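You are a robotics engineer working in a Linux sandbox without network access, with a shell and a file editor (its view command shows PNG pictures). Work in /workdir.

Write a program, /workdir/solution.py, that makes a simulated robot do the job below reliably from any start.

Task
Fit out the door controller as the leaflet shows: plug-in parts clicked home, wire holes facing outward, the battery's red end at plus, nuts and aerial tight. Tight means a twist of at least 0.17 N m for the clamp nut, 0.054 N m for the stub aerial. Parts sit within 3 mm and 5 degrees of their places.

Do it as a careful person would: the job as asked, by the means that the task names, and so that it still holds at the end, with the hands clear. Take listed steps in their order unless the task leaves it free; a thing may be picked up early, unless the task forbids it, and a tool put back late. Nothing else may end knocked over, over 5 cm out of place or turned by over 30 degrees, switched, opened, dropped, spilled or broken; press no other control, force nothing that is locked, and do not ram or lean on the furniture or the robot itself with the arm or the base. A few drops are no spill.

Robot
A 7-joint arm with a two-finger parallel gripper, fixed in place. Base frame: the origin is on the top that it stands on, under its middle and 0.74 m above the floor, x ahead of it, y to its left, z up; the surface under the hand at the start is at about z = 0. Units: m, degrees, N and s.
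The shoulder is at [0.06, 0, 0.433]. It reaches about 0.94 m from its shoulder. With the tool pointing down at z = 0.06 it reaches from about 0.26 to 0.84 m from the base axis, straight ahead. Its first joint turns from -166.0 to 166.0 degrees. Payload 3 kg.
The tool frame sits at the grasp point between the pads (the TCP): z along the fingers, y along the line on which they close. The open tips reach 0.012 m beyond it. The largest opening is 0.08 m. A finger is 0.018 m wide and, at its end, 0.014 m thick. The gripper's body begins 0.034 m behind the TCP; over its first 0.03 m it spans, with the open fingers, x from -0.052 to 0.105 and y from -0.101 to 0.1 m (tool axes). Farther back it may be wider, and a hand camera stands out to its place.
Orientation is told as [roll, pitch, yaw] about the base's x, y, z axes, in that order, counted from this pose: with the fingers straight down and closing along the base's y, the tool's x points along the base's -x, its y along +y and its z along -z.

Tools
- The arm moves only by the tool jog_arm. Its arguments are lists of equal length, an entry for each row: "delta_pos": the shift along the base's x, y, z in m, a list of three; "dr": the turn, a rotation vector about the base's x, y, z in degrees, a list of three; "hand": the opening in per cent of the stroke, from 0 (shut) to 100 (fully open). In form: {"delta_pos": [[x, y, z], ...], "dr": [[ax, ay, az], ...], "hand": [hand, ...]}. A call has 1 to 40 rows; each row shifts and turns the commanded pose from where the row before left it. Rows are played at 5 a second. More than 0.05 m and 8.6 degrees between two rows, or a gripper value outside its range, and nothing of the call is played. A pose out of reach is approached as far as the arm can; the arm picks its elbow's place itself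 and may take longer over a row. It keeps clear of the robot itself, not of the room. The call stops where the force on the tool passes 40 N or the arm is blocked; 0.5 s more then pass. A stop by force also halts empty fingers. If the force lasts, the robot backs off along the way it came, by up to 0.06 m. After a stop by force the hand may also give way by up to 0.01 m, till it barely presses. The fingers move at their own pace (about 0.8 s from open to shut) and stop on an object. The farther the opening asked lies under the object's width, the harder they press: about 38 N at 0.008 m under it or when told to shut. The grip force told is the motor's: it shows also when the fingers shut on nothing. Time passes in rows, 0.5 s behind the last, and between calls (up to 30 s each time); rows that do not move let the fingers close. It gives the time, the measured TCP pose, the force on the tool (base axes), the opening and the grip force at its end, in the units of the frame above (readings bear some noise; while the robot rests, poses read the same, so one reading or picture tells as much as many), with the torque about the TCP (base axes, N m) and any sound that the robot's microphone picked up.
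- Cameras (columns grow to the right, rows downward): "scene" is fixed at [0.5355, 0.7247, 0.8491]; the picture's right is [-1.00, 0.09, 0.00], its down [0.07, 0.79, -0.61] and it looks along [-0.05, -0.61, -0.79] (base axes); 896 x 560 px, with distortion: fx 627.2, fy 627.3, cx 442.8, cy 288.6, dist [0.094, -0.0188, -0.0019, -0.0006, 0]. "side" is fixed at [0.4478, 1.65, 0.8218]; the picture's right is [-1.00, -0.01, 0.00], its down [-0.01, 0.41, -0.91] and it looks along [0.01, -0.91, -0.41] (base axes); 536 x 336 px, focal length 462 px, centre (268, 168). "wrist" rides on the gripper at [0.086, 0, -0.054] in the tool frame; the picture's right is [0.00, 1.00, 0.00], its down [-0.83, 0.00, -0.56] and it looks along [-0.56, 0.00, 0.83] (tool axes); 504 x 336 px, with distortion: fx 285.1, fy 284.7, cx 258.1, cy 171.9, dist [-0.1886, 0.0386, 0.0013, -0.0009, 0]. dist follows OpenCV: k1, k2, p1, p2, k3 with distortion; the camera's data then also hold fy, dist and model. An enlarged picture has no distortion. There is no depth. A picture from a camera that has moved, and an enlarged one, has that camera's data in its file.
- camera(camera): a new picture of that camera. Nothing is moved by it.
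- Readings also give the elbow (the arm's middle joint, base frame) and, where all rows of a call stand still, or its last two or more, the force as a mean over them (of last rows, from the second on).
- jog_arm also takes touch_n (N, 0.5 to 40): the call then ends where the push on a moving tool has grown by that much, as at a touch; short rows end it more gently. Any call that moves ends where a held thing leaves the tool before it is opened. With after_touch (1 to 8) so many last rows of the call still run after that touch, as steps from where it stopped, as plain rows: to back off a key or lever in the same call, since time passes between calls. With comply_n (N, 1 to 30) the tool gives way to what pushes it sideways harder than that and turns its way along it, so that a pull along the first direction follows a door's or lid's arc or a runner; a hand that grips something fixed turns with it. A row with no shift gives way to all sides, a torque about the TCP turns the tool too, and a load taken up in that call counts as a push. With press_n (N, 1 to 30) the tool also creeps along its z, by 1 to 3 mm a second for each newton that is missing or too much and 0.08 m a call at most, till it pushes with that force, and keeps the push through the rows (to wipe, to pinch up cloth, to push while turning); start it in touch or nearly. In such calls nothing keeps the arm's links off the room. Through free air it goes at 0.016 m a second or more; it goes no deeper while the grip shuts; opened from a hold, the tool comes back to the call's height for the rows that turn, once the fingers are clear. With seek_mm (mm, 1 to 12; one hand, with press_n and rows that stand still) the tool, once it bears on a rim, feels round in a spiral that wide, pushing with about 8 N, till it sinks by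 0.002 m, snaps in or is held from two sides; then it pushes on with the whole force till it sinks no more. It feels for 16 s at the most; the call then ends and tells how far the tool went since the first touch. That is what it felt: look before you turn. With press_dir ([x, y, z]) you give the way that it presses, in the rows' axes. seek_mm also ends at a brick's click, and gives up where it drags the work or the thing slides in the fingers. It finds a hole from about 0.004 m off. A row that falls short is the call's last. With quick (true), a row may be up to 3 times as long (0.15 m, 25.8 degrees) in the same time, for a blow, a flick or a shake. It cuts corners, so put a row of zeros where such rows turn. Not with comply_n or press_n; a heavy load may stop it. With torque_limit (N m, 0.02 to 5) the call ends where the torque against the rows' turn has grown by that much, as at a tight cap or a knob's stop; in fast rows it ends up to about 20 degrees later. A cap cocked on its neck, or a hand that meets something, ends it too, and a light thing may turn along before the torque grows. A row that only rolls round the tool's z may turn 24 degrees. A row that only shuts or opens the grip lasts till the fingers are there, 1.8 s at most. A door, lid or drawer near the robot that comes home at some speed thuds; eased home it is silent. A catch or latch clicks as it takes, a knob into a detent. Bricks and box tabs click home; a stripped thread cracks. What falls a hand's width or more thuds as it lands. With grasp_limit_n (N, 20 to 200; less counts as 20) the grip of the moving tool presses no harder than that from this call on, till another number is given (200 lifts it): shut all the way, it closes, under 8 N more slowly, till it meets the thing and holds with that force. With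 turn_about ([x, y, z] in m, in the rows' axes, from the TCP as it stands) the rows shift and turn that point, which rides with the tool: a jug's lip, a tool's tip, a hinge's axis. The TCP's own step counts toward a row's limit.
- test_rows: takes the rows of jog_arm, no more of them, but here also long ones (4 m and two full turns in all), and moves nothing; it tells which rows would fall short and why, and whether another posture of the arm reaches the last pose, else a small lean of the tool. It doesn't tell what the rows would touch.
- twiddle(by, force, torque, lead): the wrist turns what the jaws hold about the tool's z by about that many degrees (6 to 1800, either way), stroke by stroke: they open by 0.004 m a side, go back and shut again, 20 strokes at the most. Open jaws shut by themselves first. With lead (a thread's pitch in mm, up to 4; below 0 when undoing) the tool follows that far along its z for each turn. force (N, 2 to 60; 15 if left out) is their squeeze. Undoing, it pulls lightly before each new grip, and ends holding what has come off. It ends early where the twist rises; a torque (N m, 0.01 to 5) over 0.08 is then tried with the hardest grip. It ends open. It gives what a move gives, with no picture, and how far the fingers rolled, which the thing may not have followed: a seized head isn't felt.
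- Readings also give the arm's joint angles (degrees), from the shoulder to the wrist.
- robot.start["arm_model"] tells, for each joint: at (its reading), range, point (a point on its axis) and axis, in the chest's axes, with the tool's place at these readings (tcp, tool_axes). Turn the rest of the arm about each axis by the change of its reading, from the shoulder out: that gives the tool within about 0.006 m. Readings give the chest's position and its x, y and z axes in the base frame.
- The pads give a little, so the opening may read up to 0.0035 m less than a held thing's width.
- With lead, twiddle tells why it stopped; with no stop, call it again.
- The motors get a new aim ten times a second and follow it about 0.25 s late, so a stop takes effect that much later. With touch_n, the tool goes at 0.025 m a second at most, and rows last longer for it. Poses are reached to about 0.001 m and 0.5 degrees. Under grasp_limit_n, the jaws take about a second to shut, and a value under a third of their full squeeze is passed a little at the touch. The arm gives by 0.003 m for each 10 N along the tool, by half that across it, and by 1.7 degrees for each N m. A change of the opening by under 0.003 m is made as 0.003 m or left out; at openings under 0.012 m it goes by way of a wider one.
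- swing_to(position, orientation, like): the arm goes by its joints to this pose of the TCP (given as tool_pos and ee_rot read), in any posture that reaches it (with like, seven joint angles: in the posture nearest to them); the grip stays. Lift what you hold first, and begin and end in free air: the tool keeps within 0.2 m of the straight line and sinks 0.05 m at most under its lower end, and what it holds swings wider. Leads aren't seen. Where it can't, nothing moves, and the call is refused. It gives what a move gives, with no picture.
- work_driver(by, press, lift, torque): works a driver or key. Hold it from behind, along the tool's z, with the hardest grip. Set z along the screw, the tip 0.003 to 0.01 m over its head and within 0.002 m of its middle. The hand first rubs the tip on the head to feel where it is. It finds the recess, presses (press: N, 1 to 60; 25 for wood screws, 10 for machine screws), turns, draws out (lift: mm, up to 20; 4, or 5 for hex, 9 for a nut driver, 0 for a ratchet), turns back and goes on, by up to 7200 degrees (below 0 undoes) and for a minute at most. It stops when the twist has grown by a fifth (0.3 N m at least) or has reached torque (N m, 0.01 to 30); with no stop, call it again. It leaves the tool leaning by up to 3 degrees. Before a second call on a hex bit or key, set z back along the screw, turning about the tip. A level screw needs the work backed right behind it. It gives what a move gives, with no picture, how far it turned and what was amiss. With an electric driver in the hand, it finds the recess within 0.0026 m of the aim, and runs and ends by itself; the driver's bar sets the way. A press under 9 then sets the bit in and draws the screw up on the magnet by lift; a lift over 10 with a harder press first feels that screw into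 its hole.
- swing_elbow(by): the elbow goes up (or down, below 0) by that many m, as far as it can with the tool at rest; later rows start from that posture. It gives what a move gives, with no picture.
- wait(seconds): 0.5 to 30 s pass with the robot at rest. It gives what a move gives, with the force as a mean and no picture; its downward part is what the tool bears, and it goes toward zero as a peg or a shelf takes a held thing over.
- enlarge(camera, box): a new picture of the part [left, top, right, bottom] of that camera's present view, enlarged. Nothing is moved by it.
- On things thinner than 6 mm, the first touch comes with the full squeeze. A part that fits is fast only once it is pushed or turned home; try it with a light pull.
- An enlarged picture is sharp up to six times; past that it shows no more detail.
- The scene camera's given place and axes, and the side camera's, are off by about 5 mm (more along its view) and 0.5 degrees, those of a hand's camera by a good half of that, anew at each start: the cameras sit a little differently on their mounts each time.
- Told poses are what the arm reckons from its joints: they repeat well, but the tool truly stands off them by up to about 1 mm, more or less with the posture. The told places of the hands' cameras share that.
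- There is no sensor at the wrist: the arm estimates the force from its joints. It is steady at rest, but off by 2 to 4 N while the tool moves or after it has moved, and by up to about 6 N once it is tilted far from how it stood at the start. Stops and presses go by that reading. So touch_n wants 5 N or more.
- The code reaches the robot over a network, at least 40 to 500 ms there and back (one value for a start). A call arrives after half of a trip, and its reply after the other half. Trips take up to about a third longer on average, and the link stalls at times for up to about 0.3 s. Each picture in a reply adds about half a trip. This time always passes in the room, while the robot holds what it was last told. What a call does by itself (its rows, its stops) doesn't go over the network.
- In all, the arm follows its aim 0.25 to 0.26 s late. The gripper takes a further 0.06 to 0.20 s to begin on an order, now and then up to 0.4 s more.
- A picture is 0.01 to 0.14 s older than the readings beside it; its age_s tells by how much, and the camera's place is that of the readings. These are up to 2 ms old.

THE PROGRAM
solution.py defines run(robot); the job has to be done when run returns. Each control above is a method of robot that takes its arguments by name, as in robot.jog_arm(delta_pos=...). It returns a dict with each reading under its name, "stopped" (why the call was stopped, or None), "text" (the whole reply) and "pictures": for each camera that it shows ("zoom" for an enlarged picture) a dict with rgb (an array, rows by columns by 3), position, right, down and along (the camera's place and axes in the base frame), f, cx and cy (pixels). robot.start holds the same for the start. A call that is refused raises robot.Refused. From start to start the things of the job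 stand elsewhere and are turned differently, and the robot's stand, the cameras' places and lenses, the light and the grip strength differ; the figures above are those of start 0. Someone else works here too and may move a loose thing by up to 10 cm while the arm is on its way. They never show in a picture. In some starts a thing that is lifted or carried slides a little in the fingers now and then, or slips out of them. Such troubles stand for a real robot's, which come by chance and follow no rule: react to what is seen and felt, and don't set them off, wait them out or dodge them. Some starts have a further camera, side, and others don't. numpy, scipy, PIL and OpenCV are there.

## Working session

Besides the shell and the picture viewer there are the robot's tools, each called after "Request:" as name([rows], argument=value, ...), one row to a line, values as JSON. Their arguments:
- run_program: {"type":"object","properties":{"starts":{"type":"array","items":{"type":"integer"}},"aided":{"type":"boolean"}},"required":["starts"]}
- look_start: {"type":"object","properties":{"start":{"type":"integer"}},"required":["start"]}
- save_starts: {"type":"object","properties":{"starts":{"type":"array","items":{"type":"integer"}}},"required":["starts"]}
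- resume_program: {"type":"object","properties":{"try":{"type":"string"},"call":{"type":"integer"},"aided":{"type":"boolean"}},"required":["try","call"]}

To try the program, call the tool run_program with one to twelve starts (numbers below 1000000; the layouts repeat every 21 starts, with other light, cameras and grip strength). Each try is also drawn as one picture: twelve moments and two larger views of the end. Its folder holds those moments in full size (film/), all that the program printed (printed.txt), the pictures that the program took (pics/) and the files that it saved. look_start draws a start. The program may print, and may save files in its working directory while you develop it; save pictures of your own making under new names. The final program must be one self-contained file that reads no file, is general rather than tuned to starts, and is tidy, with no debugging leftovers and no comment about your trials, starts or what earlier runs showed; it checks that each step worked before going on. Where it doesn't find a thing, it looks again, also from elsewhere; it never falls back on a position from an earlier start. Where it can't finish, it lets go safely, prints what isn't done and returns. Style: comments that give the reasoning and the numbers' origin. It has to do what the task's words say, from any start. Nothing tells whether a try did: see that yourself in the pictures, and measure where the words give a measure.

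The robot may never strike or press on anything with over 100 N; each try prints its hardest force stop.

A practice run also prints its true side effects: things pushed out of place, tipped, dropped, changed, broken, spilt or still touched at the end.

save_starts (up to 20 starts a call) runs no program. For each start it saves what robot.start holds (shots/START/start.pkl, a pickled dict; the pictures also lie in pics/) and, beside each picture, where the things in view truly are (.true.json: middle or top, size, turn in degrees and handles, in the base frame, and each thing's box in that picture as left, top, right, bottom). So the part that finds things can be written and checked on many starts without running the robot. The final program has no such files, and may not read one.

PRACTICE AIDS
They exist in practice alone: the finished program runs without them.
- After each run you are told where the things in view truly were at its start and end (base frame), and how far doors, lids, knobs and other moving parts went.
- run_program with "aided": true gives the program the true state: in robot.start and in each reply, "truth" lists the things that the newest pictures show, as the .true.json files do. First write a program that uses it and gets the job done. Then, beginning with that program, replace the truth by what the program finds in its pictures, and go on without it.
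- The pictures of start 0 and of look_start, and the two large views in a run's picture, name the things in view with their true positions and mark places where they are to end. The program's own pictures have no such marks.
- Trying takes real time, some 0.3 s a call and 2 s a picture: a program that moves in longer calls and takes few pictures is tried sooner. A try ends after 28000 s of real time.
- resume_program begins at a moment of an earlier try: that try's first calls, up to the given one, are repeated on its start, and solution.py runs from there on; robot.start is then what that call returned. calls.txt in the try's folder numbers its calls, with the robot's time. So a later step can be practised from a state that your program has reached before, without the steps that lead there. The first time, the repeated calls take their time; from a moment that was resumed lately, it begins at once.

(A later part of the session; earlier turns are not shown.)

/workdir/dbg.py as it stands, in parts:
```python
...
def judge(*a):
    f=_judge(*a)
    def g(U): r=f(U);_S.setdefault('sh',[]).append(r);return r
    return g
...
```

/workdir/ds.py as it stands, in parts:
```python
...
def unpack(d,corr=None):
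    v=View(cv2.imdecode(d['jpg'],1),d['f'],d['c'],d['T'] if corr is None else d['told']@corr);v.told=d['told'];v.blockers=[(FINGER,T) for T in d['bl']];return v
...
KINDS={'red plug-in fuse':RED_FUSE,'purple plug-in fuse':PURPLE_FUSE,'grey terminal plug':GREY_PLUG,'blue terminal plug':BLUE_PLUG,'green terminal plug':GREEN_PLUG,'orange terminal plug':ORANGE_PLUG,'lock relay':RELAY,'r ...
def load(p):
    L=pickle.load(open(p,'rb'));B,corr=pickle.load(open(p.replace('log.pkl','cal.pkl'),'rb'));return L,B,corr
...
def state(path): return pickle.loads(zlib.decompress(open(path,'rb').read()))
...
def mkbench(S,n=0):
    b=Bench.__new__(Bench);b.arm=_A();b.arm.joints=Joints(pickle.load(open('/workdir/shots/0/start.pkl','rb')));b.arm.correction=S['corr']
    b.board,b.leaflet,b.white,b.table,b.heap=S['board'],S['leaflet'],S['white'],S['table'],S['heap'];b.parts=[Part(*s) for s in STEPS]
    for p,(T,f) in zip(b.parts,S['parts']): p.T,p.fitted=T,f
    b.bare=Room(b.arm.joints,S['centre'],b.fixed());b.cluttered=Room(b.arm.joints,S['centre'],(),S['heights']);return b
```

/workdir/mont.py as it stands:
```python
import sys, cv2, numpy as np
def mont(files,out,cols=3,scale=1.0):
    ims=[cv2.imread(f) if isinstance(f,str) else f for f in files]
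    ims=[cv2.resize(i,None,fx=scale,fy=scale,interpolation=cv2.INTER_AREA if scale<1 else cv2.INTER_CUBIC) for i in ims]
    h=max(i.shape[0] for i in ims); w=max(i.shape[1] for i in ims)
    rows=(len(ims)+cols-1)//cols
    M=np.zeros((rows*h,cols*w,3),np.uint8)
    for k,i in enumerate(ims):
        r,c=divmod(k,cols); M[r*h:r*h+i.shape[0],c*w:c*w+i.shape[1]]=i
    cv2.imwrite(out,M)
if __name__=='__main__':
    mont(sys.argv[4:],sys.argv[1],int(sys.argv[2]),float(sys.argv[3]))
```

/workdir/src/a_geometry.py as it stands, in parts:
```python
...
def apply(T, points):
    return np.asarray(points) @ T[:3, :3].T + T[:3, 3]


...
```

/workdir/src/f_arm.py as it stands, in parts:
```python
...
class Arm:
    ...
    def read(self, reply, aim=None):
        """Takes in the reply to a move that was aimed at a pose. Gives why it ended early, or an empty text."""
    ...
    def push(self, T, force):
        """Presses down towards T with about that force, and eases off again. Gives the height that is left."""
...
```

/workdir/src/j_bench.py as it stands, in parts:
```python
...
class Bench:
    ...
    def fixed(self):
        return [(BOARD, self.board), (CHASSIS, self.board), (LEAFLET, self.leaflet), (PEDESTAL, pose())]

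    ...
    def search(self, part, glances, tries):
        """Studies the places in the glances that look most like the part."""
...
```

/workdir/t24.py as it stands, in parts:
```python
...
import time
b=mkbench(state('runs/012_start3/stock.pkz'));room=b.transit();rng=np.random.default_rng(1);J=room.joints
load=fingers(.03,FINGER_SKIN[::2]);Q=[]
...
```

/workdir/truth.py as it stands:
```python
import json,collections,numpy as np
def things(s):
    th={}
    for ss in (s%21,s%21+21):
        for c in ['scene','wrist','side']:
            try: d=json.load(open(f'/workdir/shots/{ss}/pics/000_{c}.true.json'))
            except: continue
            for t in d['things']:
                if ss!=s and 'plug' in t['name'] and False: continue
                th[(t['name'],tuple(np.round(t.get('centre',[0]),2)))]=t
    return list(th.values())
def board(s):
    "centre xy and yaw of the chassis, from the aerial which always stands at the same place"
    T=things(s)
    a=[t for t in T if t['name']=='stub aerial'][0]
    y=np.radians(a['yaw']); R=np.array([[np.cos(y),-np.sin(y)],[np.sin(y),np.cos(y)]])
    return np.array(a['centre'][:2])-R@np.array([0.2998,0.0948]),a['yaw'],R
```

View /workdir/v/m1.png

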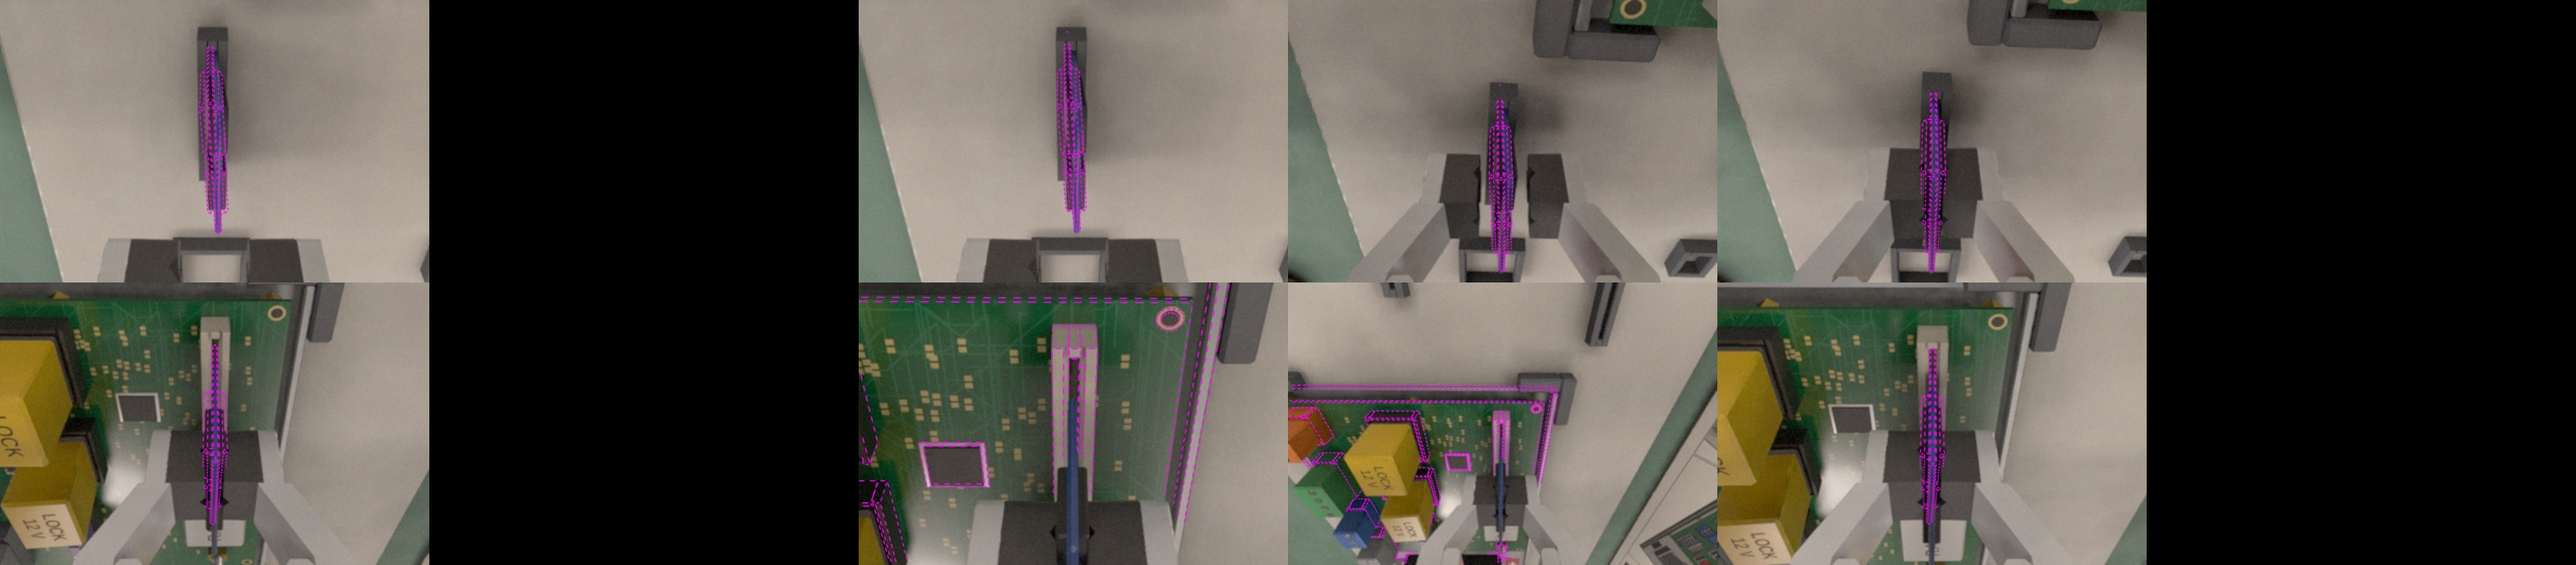

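```bash
cd /workdir && cat ds.py | head -40; cat > t25.py <<'E'
import re,sys,glob,numpy as np
from scipy.spatial.transform import Rotation as Ro
np.set_printoptions(precision=1,suppress=True,linewidth=200)
DOWN=np.diag([-1,1,-1.])
def vec(s): return np.array([float(x) for x in re.findall(r'-?\d+\.?\d*(?:e-?\d+)?',s)])
rows={}
for d in sys.argv[1:]:
    tx={}
    for l in open(d+'/texts.txt'):
        m=re.search(r'tool_pos: (\[.*?\]) \| ee_rot: (\[.*?\])',l)
        if m: tx[int(l.split()[0])]=(vec(m[1]),Ro.from_euler('xyz',vec(m[2]),degrees=True).as_matrix()@DOWN)
    kind=None;push=[];la=[]
    for l in open(d+'/out.txt'):
        w=l.split()
        if len(w)<3: continue
        if w[2]=='PLAN' and 'none' not in l: kind=' '.join(w[3:w.index('up')]);push=[];la=[];lean=re.search(r"lean (-?\d+) \((-?\d+)",l)
        if w[2]=='look_again': la.append((int(w[0]),vec(l[l.index('['):])))
        if w[2]=='LINEUP': lu=vec(l[l.index('['):])
        if w[2]=='PUSH': push.append(f"{w[3]}:{w[5]}")
        if w[2]=='ENTERED':
            n=int(w[0]);R=tx[n][1];y=R[:,1]*[1,1,0];y/=np.linalg.norm(y);x=np.cross([0,0,1],y);x*=np.sign(x@R[:,0])
            off=vec(l[l.index('off'):]);s=''
            for k,v in la:
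                R2=tx[max(i for i in tx if i<=k)][1];s+=f' la {v[:3]@R2[:,0]:.1f},{v[:3]@R2[:,1]:.1f}'
            rows.setdefault(kind,[]).append(f"{d[-7:]:8} off x {off@x:5.1f} y {off@y:5.1f} z {off[2]:5.1f} | lu x {lu@x:4.1f} z {lu[2]:4.1f} |{s} | lean {lean[1]},{lean[2]} | "+' '.join(push[:8]))
for k,v in rows.items(): print(k);print('\n'.join(v))
E
python3 t25.py runs/014_start* | cut -c1-170
```

```text
from dv import *
from truth import board as tboard, things as tthings
def unpack(d,corr=None):
    v=View(cv2.imdecode(d['jpg'],1),d['f'],d['c'],d['T'] if corr is None else d['told']@corr);v.told=d['told'];v.blockers=[(FINGER,T) for T in d['bl']];return v
def logs(): return sorted(glob.glob('/workdir/runs/01[0-2]_start*/log.pkl'),key=lambda p:int(p.split('start')[1].split('/')[0]))
def num(p): return int(p.split('start')[1].split('/')[0])
KINDS={'red plug-in fuse':RED_FUSE,'purple plug-in fuse':PURPLE_FUSE,'grey terminal plug':GREY_PLUG,'blue terminal plug':BLUE_PLUG,'green terminal plug':GREEN_PLUG,'orange terminal plug':ORANGE_PLUG,'lock relay':RELAY,'radio module':RADIO,'speech card':CARD,'standby battery':BATTERY,'battery clamp':CLAMP,'clamp nut':NUT,'stub aerial':AERIAL}
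def load(p):
    L=pickle.load(open(p,'rb'));B,corr=pickle.load(open(p.replace('log.pkl','cal.pkl'),'rb'));return L,B,corr
def sq(im,n=160): return cv2.resize(im,(n,n),interpolation=cv2.INTER_AREA) if im.size else np.zeros((n,n,3),np.uint8)
import json,zlib
def state(path): return pickle.loads(zlib.decompress(open(path,'rb').read()))
def runview(d,n,corr,opening=.08):
    j=json.load(open(f'{d}/pics/{n:03d}_zoom.json'));j['rgb']=cv2.imread(f'{d}/pics/{n:03d}_zoom.png')[:,:,::-1].copy();v=mkview(j,corr);v.told=campose(j)
    H=v.told@inv(CAMERA);v.blockers=[(FINGER,H@s@pose(Y*opening/2)) for s in TWO_WAYS];return v
def runviews(d,a,b,corr): return [runview(d,n,corr) for n in range(a,b+1) if os.path.exists(f'{d}/pics/{n:03d}_zoom.json')]
class _A: pass
def mkbench(S,n=0):
    b=Bench.__new__(Bench);b.arm=_A();b.arm.joints=Joints(pickle.load(open('/workdir/shots/0/start.pkl','rb')));b.arm.correction=S['corr']
    b.board,b.leaflet,b.white,b.table,b.heap=S['board'],S['leaflet'],S['white'],S['table'],S['heap'];b.parts=[Part(*s) for s in STEPS]
    for p,(T,f) in zip(b.parts,S['parts']): p.T,p.fitted=T,f
    b.bare=Room(b.arm.joints,S['centre'],b.fixed());b.cluttered=Room(b.arm.joints,S['centre'],(),S['heights']);return b
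red fuse
_start1  off x   1.0 y   0.4 z   1.8 | lu x -0.1 z -0.2 | la 0.3,0.2 la 0.1,-0.1 | lean 50,-40 | 14:1.8
start15  off x   0.6 y  -0.1 z   0.3 | lu x -0.3 z  0.2 | la 0.1,-0.1 la 0.0,-0.1 | lean 45,-45 | 14:4.6 24:0.3
start16  off x   0.2 y   0.2 z   0.5 | lu x -0.2 z  0.4 | la -0.1,0.1 la 0.2,0.1 | lean 50,-40 | 14:3.2 24:0.4
start17  off x   0.3 y   0.9 z  -0.2 | lu x -0.8 z -0.3 | la 0.7,-1.6 la 0.2,-0.0 | lean 45,-45 | 14:3.4 24:-0.4
start18  off x   0.5 y  -0.1 z   0.4 | lu x -0.1 z -0.6 | la 0.7,-0.3 la 0.1,-0.1 | lean 50,-40 | 14:4.3 24:0.3
_start2  off x   0.2 y  -0.1 z   0.2 | lu x -0.5 z  0.5 | la 0.1,0.4 la 0.1,0.0 | lean 45,-45 | 14:6.0 24:0.0
_start5  off x   0.7 y   0.1 z   2.1 | lu x -0.1 z -0.1 | la 0.1,0.0 la 0.2,-0.1 | lean 45,-45 | 14:2.0
_start8  off x  -0.1 y   0.2 z  -0.2 | lu x  0.2 z  0.7 | la 0.3,-1.1 la 0.0,-0.0 | lean 45,-45 | 14:-0.3
purple fuse
_start1  off x  -0.1 y  -0.0 z   1.3 | lu x -0.6 z  0.1 | la 0.4,-0.3 la 0.1,0.1 | lean 50,-40 | 14:1.3
start15  off x   0.2 y   0.1 z   1.5 | lu x -0.4 z -0.2 | la -0.0,0.5 la 0.6,0.0 | lean -31,60 | 14:1.4
start16  off x   0.6 y   0.2 z   0.1 | lu x -0.2 z  0.6 | la 0.1,0.4 la 0.2,0.1 | lean 50,-40 | 14:3.2 24:0.1
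start17  off x   0.5 y  -0.3 z  -1.4 | lu x  0.3 z -0.0 | la 2.0,-0.3 la -0.4,-0.1 | lean -30,60 | 14:5.0 24:-1.6
start18  off x   0.5 y  -0.2 z   0.2 | lu x -0.1 z -0.4 | la -0.0,-0.2 la 0.1,-0.1 | lean 50,-40 | 14:2.9 24:0.0
_start2  off x   1.2 y   0.1 z   0.1 | lu x -0.2 z  0.3 | la -0.1,0.4 la 0.2,-0.1 | lean 50,-40 | 14:3.5 24:0.0
_start5  off x   0.7 y   0.2 z   0.5 | lu x  0.1 z  0.0 | la -0.1,-0.2 la 0.1,0.1 | lean 45,-45 | 14:3.8 24:0.3
_start8  off x  -0.4 y   0.2 z   1.7 | lu x  0.9 z  0.0 | la -0.5,-0.1 la 0.1,0.1 | lean 1,0 | 14:1.7
grey plug
_start1  off x   0.3 y   0.3 z   0.3 | lu x -0.1 z -0.2 | la -0.1,0.2 la -0.1,-0.0 | lean 52,-40 | 14:1.6 24:0.3
start15  off x   0.1 y  -0.1 z  -0.2 | lu x -0.6 z  0.3 | la 0.0,0.0 la 0.1,0.1 | lean 0,0 | 14:1.2 24:-0.2
start17  off x   0.4 y   0.7 z  -0.1 | lu x -0.8 z -0.3 | la -0.5,-0.2 la 0.0,0.1 | lean 50,-40 | 14:1.3 24:-0.1
start18  off x  -0.0 y  -0.5 z   0.9 | lu x -0.3 z -0.8 | la 0.0,-0.1 la -0.0,-0.1 | lean 0,0 | 14:0.9
_start2  off x   0.7 y   0.2 z  -0.1 | lu x  0.0 z  0.5 | la 0.4,-0.1 la -0.4,0.3 | lean 0,0 | 14:1.0 24:-0.1
_start5  off x  -0.1 y  -0.3 z   0.4 | lu x -0.0 z  0.2 | la 0.0,0.3 la 0.5,-0.1 | lean 0,0 | 14:1.6 24:0.4
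_start8  off x  -0.2 y   0.2 z   0.1 | lu x  1.0 z  0.3 | la 2.0,-0.6 la -0.3,-0.1 | lean 0,0 | 14:0.1
blue plug
_start1  off x   0.7 y   0.3 z   0.4 | lu x -0.4 z -0.2 | la 0.3,0.3 la -0.0,-0.0 | lean 45,-45 | 14:0.4
start15  off x  -0.9 y   0.1 z  -0.5 | lu x -0.1 z  0.5 | la -0.5,-0.1 la 0.4,0.0 | lean 0,0 | 14:6.4 24:6.1 14:7.4 24:7.3 14:0.6 24:-0.5
start16  off x   0.3 y   0.9 z  -0.5 | lu x  0.2 z  0.7 | la 0.0,0.1 la 0.1,0.1 | lean 60,-30 | 14:1.9 24:-0.2
start17  off x   0.8 y   0.3 z   0.3 | lu x  1.0 z  0.4 | la -0.6,-0.1 la 0.8,-0.0 | lean 0,0 | 14:1.7 24:0.3
start18  off x   0.3 y   0.0 z   0.1 | lu x  0.4 z  0.2 | la 0.6,0.6 la 0.0,-0.0 | lean 5,5 | 14:0.1
_start2  off x  -0.1 y   0.5 z   0.1 | lu x  0.1 z  0.3 | la 0.1,0.4 la -0.1,-0.2 | lean 0,0 | 14:0.1
_start5  off x  -0.1 y  -0.4 z  -0.1 | lu x -0.5 z  0.2 | la 0.2,-0.1 la -0.0,-0.2 | lean 0,0 | 14:1.2 24:-0.1
_start8  off x   1.0 y   1.0 z  -0.0 | lu x  0.0 z -0.8 | la 0.4,-0.5 la -0.0,0.1 | lean 56,-35 | 14:7.6 24:0.6
green plug
_start1  off x  -0.1 y   0.1 z  -0.1 | lu x -0.0 z  0.3 | la -0.4,-0.0 la -0.0,0.1 | lean 55,-35 | 14:-0.1
start15  off x   0.3 y   0.4 z  -0.1 | lu x  0.1 z  0.0 | la 0.0,0.5 la 0.2,0.3 | lean 55,-35 | 14:6.8 24:-0.2
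start16  off x  -0.3 y   0.3 z  -1.6 | lu x  0.0 z  0.7 | la -0.1,0.8 la -0.0,0.2 | lean 55,-35 | 14:1.1 24:-1.8
start17  off x   0.1 y   0.6 z   0.6 | lu x -1.1 z -0.3 | la 0.5,0.6 la -0.3,-0.1 | lean -30,60 | 14:0.6
start18  off x  -0.7 y   0.3 z   2.5 | lu x -0.5 z -0.5 | la 0.5,0.5 la 0.1,-0.0 | lean -35,55 | 14:3.9 24:2.4
_start2  off x   0.8 y   0.3 z  -0.2 | lu x -0.3 z  0.6 | la -0.2,-0.6 la -0.0,-0.0 | lean 55,-35 | 14:1.0 24:-0.3
_start5  off x   0.1 y   0.4 z   0.9 | lu x  0.1 z -0.6 | la -0.0,0.2 la -0.5,0.0 | lean -30,60 | 14:2.4 24:0.9
_start8  off x   0.1 y   0.6 z   1.3 | lu x  0.5 z -0.4 | la 1.6,-0.1 la -0.4,-0.0 | lean -30,60 | 14:2.6 24:1.2
orange plug
_start1  off x  -0.1 y   0.4 z  -0.2 | lu x -0.4 z  0.0 | la -0.1,0.4 la -0.5,-0.1 | lean 0,0 | 14:1.1 24:-0.3
start15  off x  -1.3 y   0.2 z  -1.2 | lu x  0.7 z  0.6 | la 0.0,-0.2 la -0.1,0.0 | lean 0,0 | 14:6.6 24:6.5 14:7.2 24:7.0 14:0.4 24:0.0 34:-1.2
start16  off x  -0.4 y   0.6 z   0.5 | lu x -0.6 z  0.5 | la -0.4,0.0 la 0.1,-0.0 | lean 0,0 | 14:0.5
start17  off x   0.8 y   0.3 z   0.1 | lu x  0.8 z  0.2 | la 0.1,0.0 la 0.4,0.0 | lean 0,0 | 14:1.3 24:0.1
start18  off x  -0.3 y  -0.8 z  -0.3 | lu x  0.4 z  0.1 | la 0.8,-0.4 la -0.4,0.5 | lean -10,-10 | 14:0.9 24:-0.3
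_start2  off x   0.1 y   0.2 z   0.5 | lu x -0.1 z -0.2 | la -0.1,0.0 la 0.0,0.1 | lean 0,0 | 14:1.8 24:0.5
_start5  off x  -0.5 y  -0.2 z  -0.5 | lu x  0.5 z  1.0 | la 0.2,-0.2 la 0.0,0.0 | lean 0,0 | 14:5.7 24:5.6 14:6.9 24:6.8 14:0.7 24:-0.5
_start8  off x   0.1 y  -0.0 z   0.1 | lu x  0.2 z -0.3 | la 0.3,-0.6 la 0.5,0.1 | lean -1,0 | 14:1.4 24:0.1
relay
_start1  off x  -0.0 y   0.3 z   0.1 | lu x -0.1 z  0.1 | la 0.1,0.0 la -0.1,0.1 | lean 50,-40 | 14:4.4 24:0.1
_start1  off x   3.0 y   0.2 z  -0.2 | lu x -0.2 z  0.0 | la 0.4,0.1 la -0.1,-0.0 | lean 45,-45 | 14:5.8 24:-0.2
start15  off x  -0.3 y   0.1 z   0.0 | lu x -0.5 z  0.2 | la -0.9,0.8 la -0.2,0.1 | lean 55,-35 | 14:4.5 24:-0.0
start16  off x  -0.6 y   0.4 z   0.5 | lu x -0.0 z  0.5 | la -0.4,0.8 la 0.1,-0.0 | lean 45,-45 | 14:4.5 24:0.4
start16  off x  -0.7 y  -0.4 z  -0.0 | lu x  0.0 z  0.4 | la -0.2,0.1 la 0.2,0.1 | lean 0,0 | 14:4.3 24:-0.0
start17  off x   1.7 y  -0.3 z   0.2 | lu x -0.4 z -0.3 | la 0.6,0.0 la 0.2,0.1 | lean 42,-45 | 14:5.1 24:0.1
start17  off x  -0.3 y   0.4 z   0.1 | lu x  0.1 z -0.6 | la 0.6,-0.2 la 0.1,0.0 | lean 40,-50 | 14:4.4 24:0.0
start18  off x   0.5 y  -0.7 z  -0.2 | lu x  0.5 z  0.2 | la 0.3,-0.1 la 0.1,0.1 | lean 0,0 | 14:3.6 24:-0.2
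start18  off x   1.1 y  -0.1 z  -0.7 | lu x  0.5 z  1.0 | la 0.3,-0.2 la -0.0,0.3 | lean 50,-40 | 14:3.7 24:-0.7
_start2  off x   0.0 y   0.2 z  -0.6 | lu x  0.7 z  0.8 | la 0.5,0.1 la -0.0,-0.1 | lean 45,-45 | 14:4.0 24:-0.7
_start2  off x   2.7 y   0.1 z  -0.2 | lu x -0.4 z  0.3 | la 0.6,0.1 la 0.1,0.0 | lean 45,-45 | 14:4.7 24:-0.3
_start5  off x  -1.5 y  -0.4 z  -0.2 | lu x  1.4 z  1.0 | la -0.4,0.5 la 0.2,-0.1 | lean 45,-45 | 14:4.3 24:-0.3
_start5  off x   0.5 y  -0.3 z   0.6 | lu x -0.2 z  0.1 | la 0.1,-0.5 la 0.3,0.0 | lean 0,0 | 14:4.6 24:0.6
_start8  off x   0.3 y   0.2 z   0.1 | lu x -0.2 z -1.1 | la 0.3,-0.6 la 0.1,0.1 | lean 45,-45 | 14:5.1 24:-0.0
_start8  off x  -0.9 y  -0.1 z   0.7 | lu x  0.2 z  1.2 | la 2.5,0.3 la -0.6,-0.0 | lean -35,55 | 14:4.1 24:0.6
radio module
_start1  off x  -0.1 y   0.2 z   0.9 | lu x  0.7 z -0.3 | la 0.6,0.2 la -0.1,0.1 | lean 0,0 | 14:4.4 24:0.9
start15  off x   0.5 y   0.4 z   0.4 | lu x  0.0 z  0.2 | la 0.4,-0.2 la -0.1,-0.0 | lean 0,0 | 14:5.2 24:0.4
start16  off x   0.9 y  -0.2 z   1.5 | lu x -0.8 z  0.0 | la -0.1,0.7 la 0.6,0.0 | lean -5,-5 | 14:6.2 24:1.5
start17  off x   0.1 y  -0.2 z   1.1 | lu x  0.4 z -0.3 | la 0.0,-0.4 la 0.5,0.2 | lean 0,0 | 14:6.2 24:1.1
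start18  off x   0.4 y  -1.1 z   0.7 | lu x  0.4 z -0.1 | la 1.2,0.7 la 0.4,0.0 | lean 0,0 | 14:5.3 24:0.7
_start2  off x   0.2 y  -0.2 z   0.6 | lu x -0.1 z  0.0 | la 0.5,0.1 la -0.1,0.0 | lean 6,-15 | 14:4.2 24:0.6
_start5  off x  -0.9 y   0.3 z  -0.1 | lu x  0.4 z  0.5 | la 0.1,-0.2 la -0.1,0.0 | lean 0,0 | 14:4.6 24:-0.1
_start8  off x   0.9 y   0.4 z   1.0 | lu x -0.0 z  0.1 | la 1.2,0.4 la 0.0,-0.1 | lean 0,0 | 14:4.7 24:0.9
speech card
_start1  off x   1.6 y  -0.1 z   0.8 | lu x -0.4 z -0.5 | la 2.1,0.6 la 2.6,0.0 | lean -3,0 | 14:7.8 24:0.8
start15  off x   1.0 y  -0.9 z   0.1 | lu x -0.3 z -0.4 | la 1.5,0.0 la 0.3,0.3 | lean -8,-5 | 14:7.0 24:0.0
start16  off x   0.6 y  -0.0 z  -0.8 | lu x -0.8 z -0.5 | la 0.8,1.3 la -0.3,0.5 | lean -7,0 | 14:-0.8
start18  off x   0.6 y   0.1 z  -1.2 | lu x -0.6 z -0.1 | la 0.9,0.9 la -0.2,0.4 | lean 9,0 | 14:-1.2
_start5  off x   2.8 y  -0.4 z  -0.1 | lu x -0.2 z -0.2 | la 1.5,0.2 la 0.8,-0.1 | lean 0,0 | 14:8.2 24:7.7 14:7.0 24:3.8 34:-0.1
_start8  off x   1.2 y  -0.3 z  -0.7 | lu x  0.4 z -0.7 | la 1.7,-0.6 la 0.4,-0.4 | lean -1,0 | 14:6.7 24:-0.7
battery
_start1  off x   0.5 y  -0.1 z   1.4 | lu x  0.2 z  0.2 | la 0.1,0.3 la 0.1,0.1 | lean 0,0 | 10:0.1
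start15  off x  -0.2 y   0.1 z   0.4 | lu x -0.1 z  0.2 | la 0.1,0.8 la -0.0,0.1 | lean 0,0 | 10:0.4
start16  off x  -0.0 y  -0.1 z   0.4 | lu x  0.7 z  0.2 | la -0.7,1.1 la 0.0,-0.3 | lean 1,0 | 10:0.3
start17  off x  -0.2 y   0.3 z   1.1 | lu x  0.7 z -0.1 | la 0.4,-0.3 la 0.0,0.0 | lean 0,0 | 10:1.1
start18  off x   0.1 y  -0.2 z   0.4 | lu x -0.2 z  0.3 | la 1.0,0.2 la -0.1,0.1 | lean 0,0 | 10:0.4
_start2  off x   0.1 y  -0.1 z   1.1 | lu x -0.1 z  0.0 | la 0.3,-0.6 la 0.1,0.1 | lean 0,0 | 10:1.1
_start5  off x  -0.4 y  -0.2 z   0.8 | lu x  0.1 z -0.2 | la 0.3,0.1 la -0.1,0.1 | lean 0,0 | 10:0.7
_start8  off x   0.2 y  -0.3 z   0.8 | lu x -0.5 z -0.1 | la -1.3,-0.5 la -0.0,0.2 | lean 1,0 | 10:0.8
battery clamp
_start1  off x  -0.3 y   0.4 z   0.8 | lu x -1.0 z -1.2 | la 0.1,-0.2 la -0.2,-0.1 | lean 0,0 | 10:0.8
start15  off x  -0.6 y  -0.2 z   1.2 | lu x  0.7 z -0.9 | la -0.5,-0.3 la 0.0,0.0 | lean -1,5 | 10:1.2
start16  off x  -0.3 y  -0.1 z   0.8 | lu x -0.5 z -0.4 | la -0.2,0.2 la -0.1,-0.1 | lean 0,0 | 10:0.8
start17  off x  -0.3 y  -0.6 z   1.2 | lu x -2.4 z -1.1 | la -0.3,0.2 la -0.0,0.1 | lean 3,-5 | 10:1.2
start18  off x   0.3 y  -0.2 z   1.0 | lu x -0.5 z -0.9 | la 0.4,0.8 la -0.1,0.0 | lean 0,0 | 10:1.0
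_start2  off x   0.0 y   0.2 z   0.8 | lu x  0.0 z -0.8 | la 0.7,-0.9 la -0.3,0.0 | lean -10,-10 | 10:0.8
_start5  off x   0.4 y   0.0 z   1.7 | lu x -0.6 z -1.6 | la 0.2,0.2 la -0.1,-0.0 | lean 0,0 | 10:1.7
_start8  off x   0.4 y   0.5 z   0.8 | lu x  0.1 z -1.0 | la 0.5,0.8 la -0.1,-0.1 | lean 0,0 | 10:0.8
clamp nut
_start1  off x   0.4 y  -0.4 z   6.7 | lu x -0.8 z -0.7 | la 0.7,0.2 la -0.3,0.1 | lean 0,0 | 6:6.7
start15  off x   0.0 y   0.7 z   6.4 | lu x  0.3 z -0.2 | la 1.5,-0.9 la -0.2,0.1 | lean 0,0 | 6:6.4
start16  off x  -1.0 y  -0.2 z   6.2 | lu x -1.0 z -0.3 | la 0.3,0.4 la 0.0,0.0 | lean 0,0 | 6:9.1 6:10.1 6:6.2
start17  off x  -0.0 y   0.4 z   5.7 | lu x  0.2 z -0.0 | la -0.6,1.1 la 0.4,-0.1 | lean -1,0 | 6:5.7
start17  off x   0.3 y  -0.2 z   7.5 | lu x -1.6 z -0.2 | la -0.1,-1.0 la 0.3,0.1 | lean 0,0 | 6:7.5
start18  off x   0.2 y  -0.3 z   6.8 | lu x -0.9 z -1.0 | la 0.9,-0.2 la -0.2,0.1 | lean 0,0 | 6:6.8
_start2  off x   1.5 y  -0.0 z   6.4 | lu x -0.4 z -0.1 | la 0.8,0.6 la -0.2,-0.1 | lean 0,0 | 6:10.3 6:6.4
_start5  off x  -0.0 y  -0.3 z   5.7 | lu x -0.1 z -0.3 | la 0.8,-1.1 la -0.2,0.0 | lean 0,0 | 6:5.7
_start5  off x  -0.2 y  -0.7 z   7.5 | lu x -1.1 z -0.6 | la 0.7,-0.9 la -0.2,0.1 | lean 0,0 | 6:8.3 6:8.8 6:7.9 6:9.9 6:7.8 6:9.8 6:9.6 6:7.5
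_start5  off x  -0.1 y   0.3 z   7.0 | lu x -0.2 z  0.7 | la 0.5,-0.1 la -0.2,-0.0 | lean 0,0 | 6:7.0
_start8  off x   0.8 y   0.3 z   6.5 | lu x -0.2 z -0.4 | la 1.6,1.0 la -0.4,0.1 | lean 0,0 | 6:6.5
_start8  off x   0.3 y  -0.3 z   7.5 | lu x  0.2 z -0.9 | la -0.7,-0.5 la 0.7,0.2 | lean 1,0 | 6:7.6 6:8.7 6:9.1 6:7.8 6:7.5
stub aerial
_start1  off x   0.1 y  -0.1 z   2.4 | lu x -0.4 z -0.1 | la 0.1,0.5 la -0.2,0.0 | lean 0,0 | 6:2.4
start15  off x   0.1 y   0.6 z   2.6 | lu x  0.1 z  0.2 | la -0.2,-0.2 la -0.2,-0.1 | lean 0,0 | 6:2.6
start16  off x  -0.9 y  -0.0 z   2.6 | lu x  0.4 z  0.3 | la -0.5,0.2 la 0.3,-0.1 | lean 0,0 | 6:7.6 6:8.2 6:2.6
start17  off x   0.1 y  -0.1 z   1.9 | lu x  0.1 z  0.5 | la -0.7,-1.2 la -0.2,-0.1 | lean 0,0 | 6:1.9
start18  off x   0.0 y  -0.4 z   2.2 | lu x -0.5 z -0.2 | la -0.2,-0.1 la -0.1,0.1 | lean 0,0 | 6:2.2
_start2  off x   0.7 y   0.5 z   2.3 | lu x -0.3 z  0.2 | la 0.1,0.4 la -0.3,0.1 | lean 0,0 | 6:2.3
_start5  off x  -0.7 y   0.1 z   2.1 | lu x  0.3 z  0.2 | la -0.2,-0.0 la -0.2,-0.1 | lean 0,0 | 6:2.1
_start8  off x   0.4 y   0.1 z   2.9 | lu x  0.8 z -0.3 | la -0.5,-0.9 la -0.2,0.1 | lean 0,0 | 6:2.9
```

```bash
cd /workdir && cat > t26.py <<'E'
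import re,sys,glob,os,pickle
from ds import *
out=[]
for d in sorted(glob.glob('runs/014_start*')):
    S=state(d+'/stock.pkz');L=open(d+'/out.txt').read().split('\n');kind=None;seen={}
    for i,l in enumerate(L):
        w=l.split()
        if len(w)>3 and w[2]=='PLAN' and 'none' not in l: kind=' '.join(w[3:w.index('up')])
        if 'TROUBLE in look_again' in l:
            p=L[i-1].split();f=glob.glob(f'{d}/{p[3]}_*.pkl')[0];D=pickle.load(open(f,'rb'))
            seen[kind]=seen.get(kind,0)+1
            if seen[kind]>2: continue
            K=[k for k in KINDS.values() if k.name==kind][0];v=unpack(D['views'][-1]);b=mkbench(S)
            sh=judge(K,D['R'],v,S['white'],b.fixed())(D['R'])
            print(d[9:],w[0],kind,p[3],len(D['views']),' '.join(p[4:]),sh.round(2),(apply(D['T'],K.shape.middle)*1e3).round(),[t for t in open(d+'/truth.txt') if t.startswith(w[0]+' ')][0].strip()[-50:] if any(t.startswith(w[0]+' ') for t in open(d+'/truth.txt')) else '')
            im=cv2.imread(f[:-3]+'jpg')[:,-504:][:,86:418];cv2.putText(im,d[14:]+' '+p[3],(4,16),0,.5,(0,255,255),1);cv2.imwrite(f'tmp/la{len(out)}.jpg',im);out.append(f'tmp/la{len(out)}.jpg')
from mont import mont;mont(out,'v/m1.png',5)
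E
OMP_NUM_THREADS=1 python3 t26.py
```

```text
start1 334 grey plug d071 2 [ 0.1 0.9 -0.4 0.3 -0. 0. ] [ 0.81 -0.98] [ 399. -236.    8.] al plug [0.399, -0.235, 0.008] 0.0 90 [0.0, 0.016]
start1 963 clamp nut d303 1 [ 0. -0. -0. 0. 0. 0.] [-0. -1.] [ 673. -232.   16.]  nut [0.745, -0.236, 0.016] -72.0 0 [0.008, 0.024]
start1 2822 clamp nut d748 2 [ 0. -0.2 0.3 0.7 -0.1 0.2] [ 0.79 -0.27] [ 459. -282.    8.] p nut [0.488, -0.085, 0.081] -1.0 0 [0.073, 0.089]
start15 245 grey plug d052 2 [-0.1 0.1 0.1 0.1 -0. 0.1] [ 0.85 -0.88] [ 714. -188.   15.] ug [0.714, -0.188, 0.016] -140.0 90 [0.008, 0.024]
start15 292 grey plug d063 2 [ 0.1 0.4 0.6 -0.1 -0.1 0.1] [ 0.8  -0.28] [ 462. -103.   12.] nal plug [0.462, -0.104, 0.012] 0.0 0 [0.0, 0.024]
start15 448 green plug d101 2 [ 0.6 0. -0.3 0. -0.2 -0.3] [ 0.73 -0.4 ] [ 826. -287.    8.]  plug [0.827, -0.287, 0.008] 180.0 90 [0.0, 0.016]
start15 543 orange plug d120 2 [ 0.9 0. -0.5 -0. -0.2 -0.2] [ 0.87 -0.75] [ 520. -105.    7.]  plug [0.522, -0.105, 0.008] 180.0 90 [0.0, 0.015]
start15 560 orange plug d123 2 [-0.8 0.1 0.5 0.1 0.2 -0.3] [ 0.88 -0.37] [ 521. -105.    6.]  plug [0.522, -0.105, 0.008] 180.0 90 [0.0, 0.015]
start16 319 grey plug d072 2 [ 0.1 -0.3 0.1 -0. 0.1 0.3] [ 0.89 -0.39] [ 26. 411.   8.] al plug [0.026, 0.411, 0.008] 30.0 90 [0.0, 0.016]
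start16 337 grey plug d077 2 [ 0. 0.2 -0.1 0.1 0.2 0.4] [ 0.85 -0.41] [ 26. 411.   8.] al plug [0.026, 0.411, 0.008] 30.0 90 [0.0, 0.016]
start16 662 orange plug d151 2 [ 0.2 0.6 0.3 -0.1 -0. 0.7] [ 0.82 -0.46] [313. 303.  16.]  plug [0.311, 0.302, 0.016] 71.0 90 [0.008, 0.023]
start16 822 radio module d187 2 [ 0.2 -0.2 0.4 -0.1 -0.1 -0. ] [ 0.83 -0.28] [415. -86.  18.] dule [0.415, -0.086, 0.018] -48.0 0 [0.008, 0.027]
start17 361 grey plug d146 2 [-0.7 0.3 0.3 -0.1 -0. -0.4] [ 0.82 -0.7 ] [ 654. -185.   16.] ug [0.654, -0.186, 0.016] -114.0 90 [0.008, 0.024]
start17 379 grey plug d151 2 [ 0.1 -0.1 -0. 0. 0. 0.2] [ 0.87 -0.53] [ 653. -185.   16.] ug [0.654, -0.186, 0.016] -114.0 90 [0.008, 0.024]
start17 570 blue plug d199 2 [-0. -0.2 -0.1 -0.2 0.2 -0.3] [ 0.83 -0.5 ] [ 773. -318.   15.] ug [0.773, -0.319, 0.016] -180.0 90 [0.008, 0.024]
start17 641 green plug d214 1 [ 2.5 -0.5 0.2 0.2 0.1 0.4] [ 0.08 -0.9 ] [ 720. -250.   17.] lug [0.708, -0.279, 0.016] -99.0 90 [0.008, 0.024]
start17 687 green plug d231 2 [-0.3 0.3 -0.2 0.2 0.1 0.1] [ 0.85 -0.41] [ 482. -110.    8.] al plug [0.481, -0.11, 0.008] 59.0 90 [0.0, 0.016]
start17 757 orange plug d247 2 [-0. 0. 0.1 -0.1 -0.5 0.1] [ 0.73 -0.69] [ 519. -104.    7.]  plug [0.521, -0.104, 0.008] 180.0 90 [0.0, 0.015]
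start17 774 orange plug d250 2 [-0.9 0. 0.4 0. 0.3 -0. ] [ 0.81 -0.39] [ 520. -104.    6.]  plug [0.521, -0.104, 0.008] 180.0 90 [0.0, 0.015]
start17 898 radio module d288 2 [-0.1 -0. 0.1 0. -0.1 -0. ] [ 0.82 -0.27] [  26. -424.   18.] ule [0.025, -0.424, 0.018] -122.0 0 [0.008, 0.027]
start17 2117 clamp nut d651 1 [ 0. 0.6 0.3 -1.1 -0.2 -0.5] [ 0.67 -0.29] [470. -43.   8.] p nut [0.346, -0.285, 0.081] 52.0 0 [0.073, 0.089]
start17 2131 clamp nut d653 1 [-0.2 0.6 0.4 -0.2 -1.1 0.1] [ 0.69 -0.35] [470. -43.   8.] p nut [0.346, -0.285, 0.081] 52.0 0 [0.073, 0.089]
start18 341 grey plug d062 2 [ 0.8 0.1 -0.4 0.1 -0.2 0.2] [ 0.77 -0.94] [  89. -398.    8.] l plug [0.09, -0.398, 0.008] -90.0 90 [0.0, 0.016]
start18 585 green plug d115 1 [ 0.7 0.6 -0.2 0. 0.2 1.4] [ 0.84 -0.44] [  90. -410.    8.] l plug [0.091, -0.409, 0.008] 30.0 90 [0.0, 0.016]
start18 701 orange plug d140 2 [ 0.5 0. -0.2 0. -0.1 0. ] [ 0.81 -0.91] [  89. -410.    7.]  plug [0.091, -0.41, 0.008] -180.0 90 [0.0, 0.015]
start2 245 red fuse d040 2 [ 0.9 -0.3 -0.5 -0.2 -0.4 -0.3] [ 0.79 -0.53] [463. -72.   3.] fuse [0.463, -0.072, 0.003] -111.0 90 [0.0, 0.006]
start2 617 radio module d126 2 [-0. -0.7 0.7 -0.4 0.4 0.2] [ 0.78 -0.48] [  95. -448.   13.] le [0.095, -0.449, 0.015] -94.0 21 [-0.002, 0.031]
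start5 337 blue plug d068 2 [ 1.2 -0.3 -0.5 -0. -0.3 -0.1] [ 0.78 -0.68] [303. 655.  16.] lug [0.305, 0.655, 0.016] -103.0 90 [0.008, 0.024]
start5 353 blue plug d070 1 [-1.4 0.1 -0.2 0.1 -0. -0. ] [ 0.74 -0.32] [305. 656.  16.] lug [0.305, 0.655, 0.016] -103.0 90 [0.008, 0.024]
start5 679 green plug d137 2 [-0.6 -0.1 -0.2 0.1 0.9 -0.4] [ 0.8  -0.36] [122. 550.   8.] al plug [0.121, 0.549, 0.008] 90.0 90 [0.0, 0.016]
start5 725 orange plug d147 2 [-0.2 -0.3 0.2 0.2 -0. 0.2] [ 0.83 -0.4 ] [314. 611.  15.] lug [0.314, 0.611, 0.016] -144.0 90 [0.008, 0.023]
start5 973 speech card d203 1 [ 1.5 -0.5 0. 0. 0.2 -3.2] [ 0.49 -0.3 ] [380. 541.  23.] ch card [0.381, 0.54, 0.024] -90.0 3 [0.008, 0.04]
start5 1141 clamp nut d282 1 [-0.7 0.1 0. -0. -0.1 -0. ] [ 0.05 -0.78] [271. -11.  14.] p nut [0.285, 0.295, 0.081] -91.0 0 [0.073, 0.089]
start5 2337 clamp nut d608 1 [ 0.1 -0. 0. 0. 0. -0. ] [-0. -1.] [106. 412.   8.] p nut [0.285, 0.295, 0.081] -91.0 0 [0.073, 0.089]
start8 398 orange plug d087 2 [ 0.7 0.1 -0.3 -0.1 -0.2 -0.5] [ 0.82 -0.66] [ 698. -245.   15.]  plug [0.7, -0.245, 0.016] 176.0 90 [0.008, 0.023]
start8 576 speech card d129 1 [-1.2 -0.8 0. -0.3 -0.1 -3.2] [ 0.52 -0.31] [ 590. -331.   22.] h card [0.59, -0.331, 0.024] 180.0 3 [0.008, 0.04]
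```

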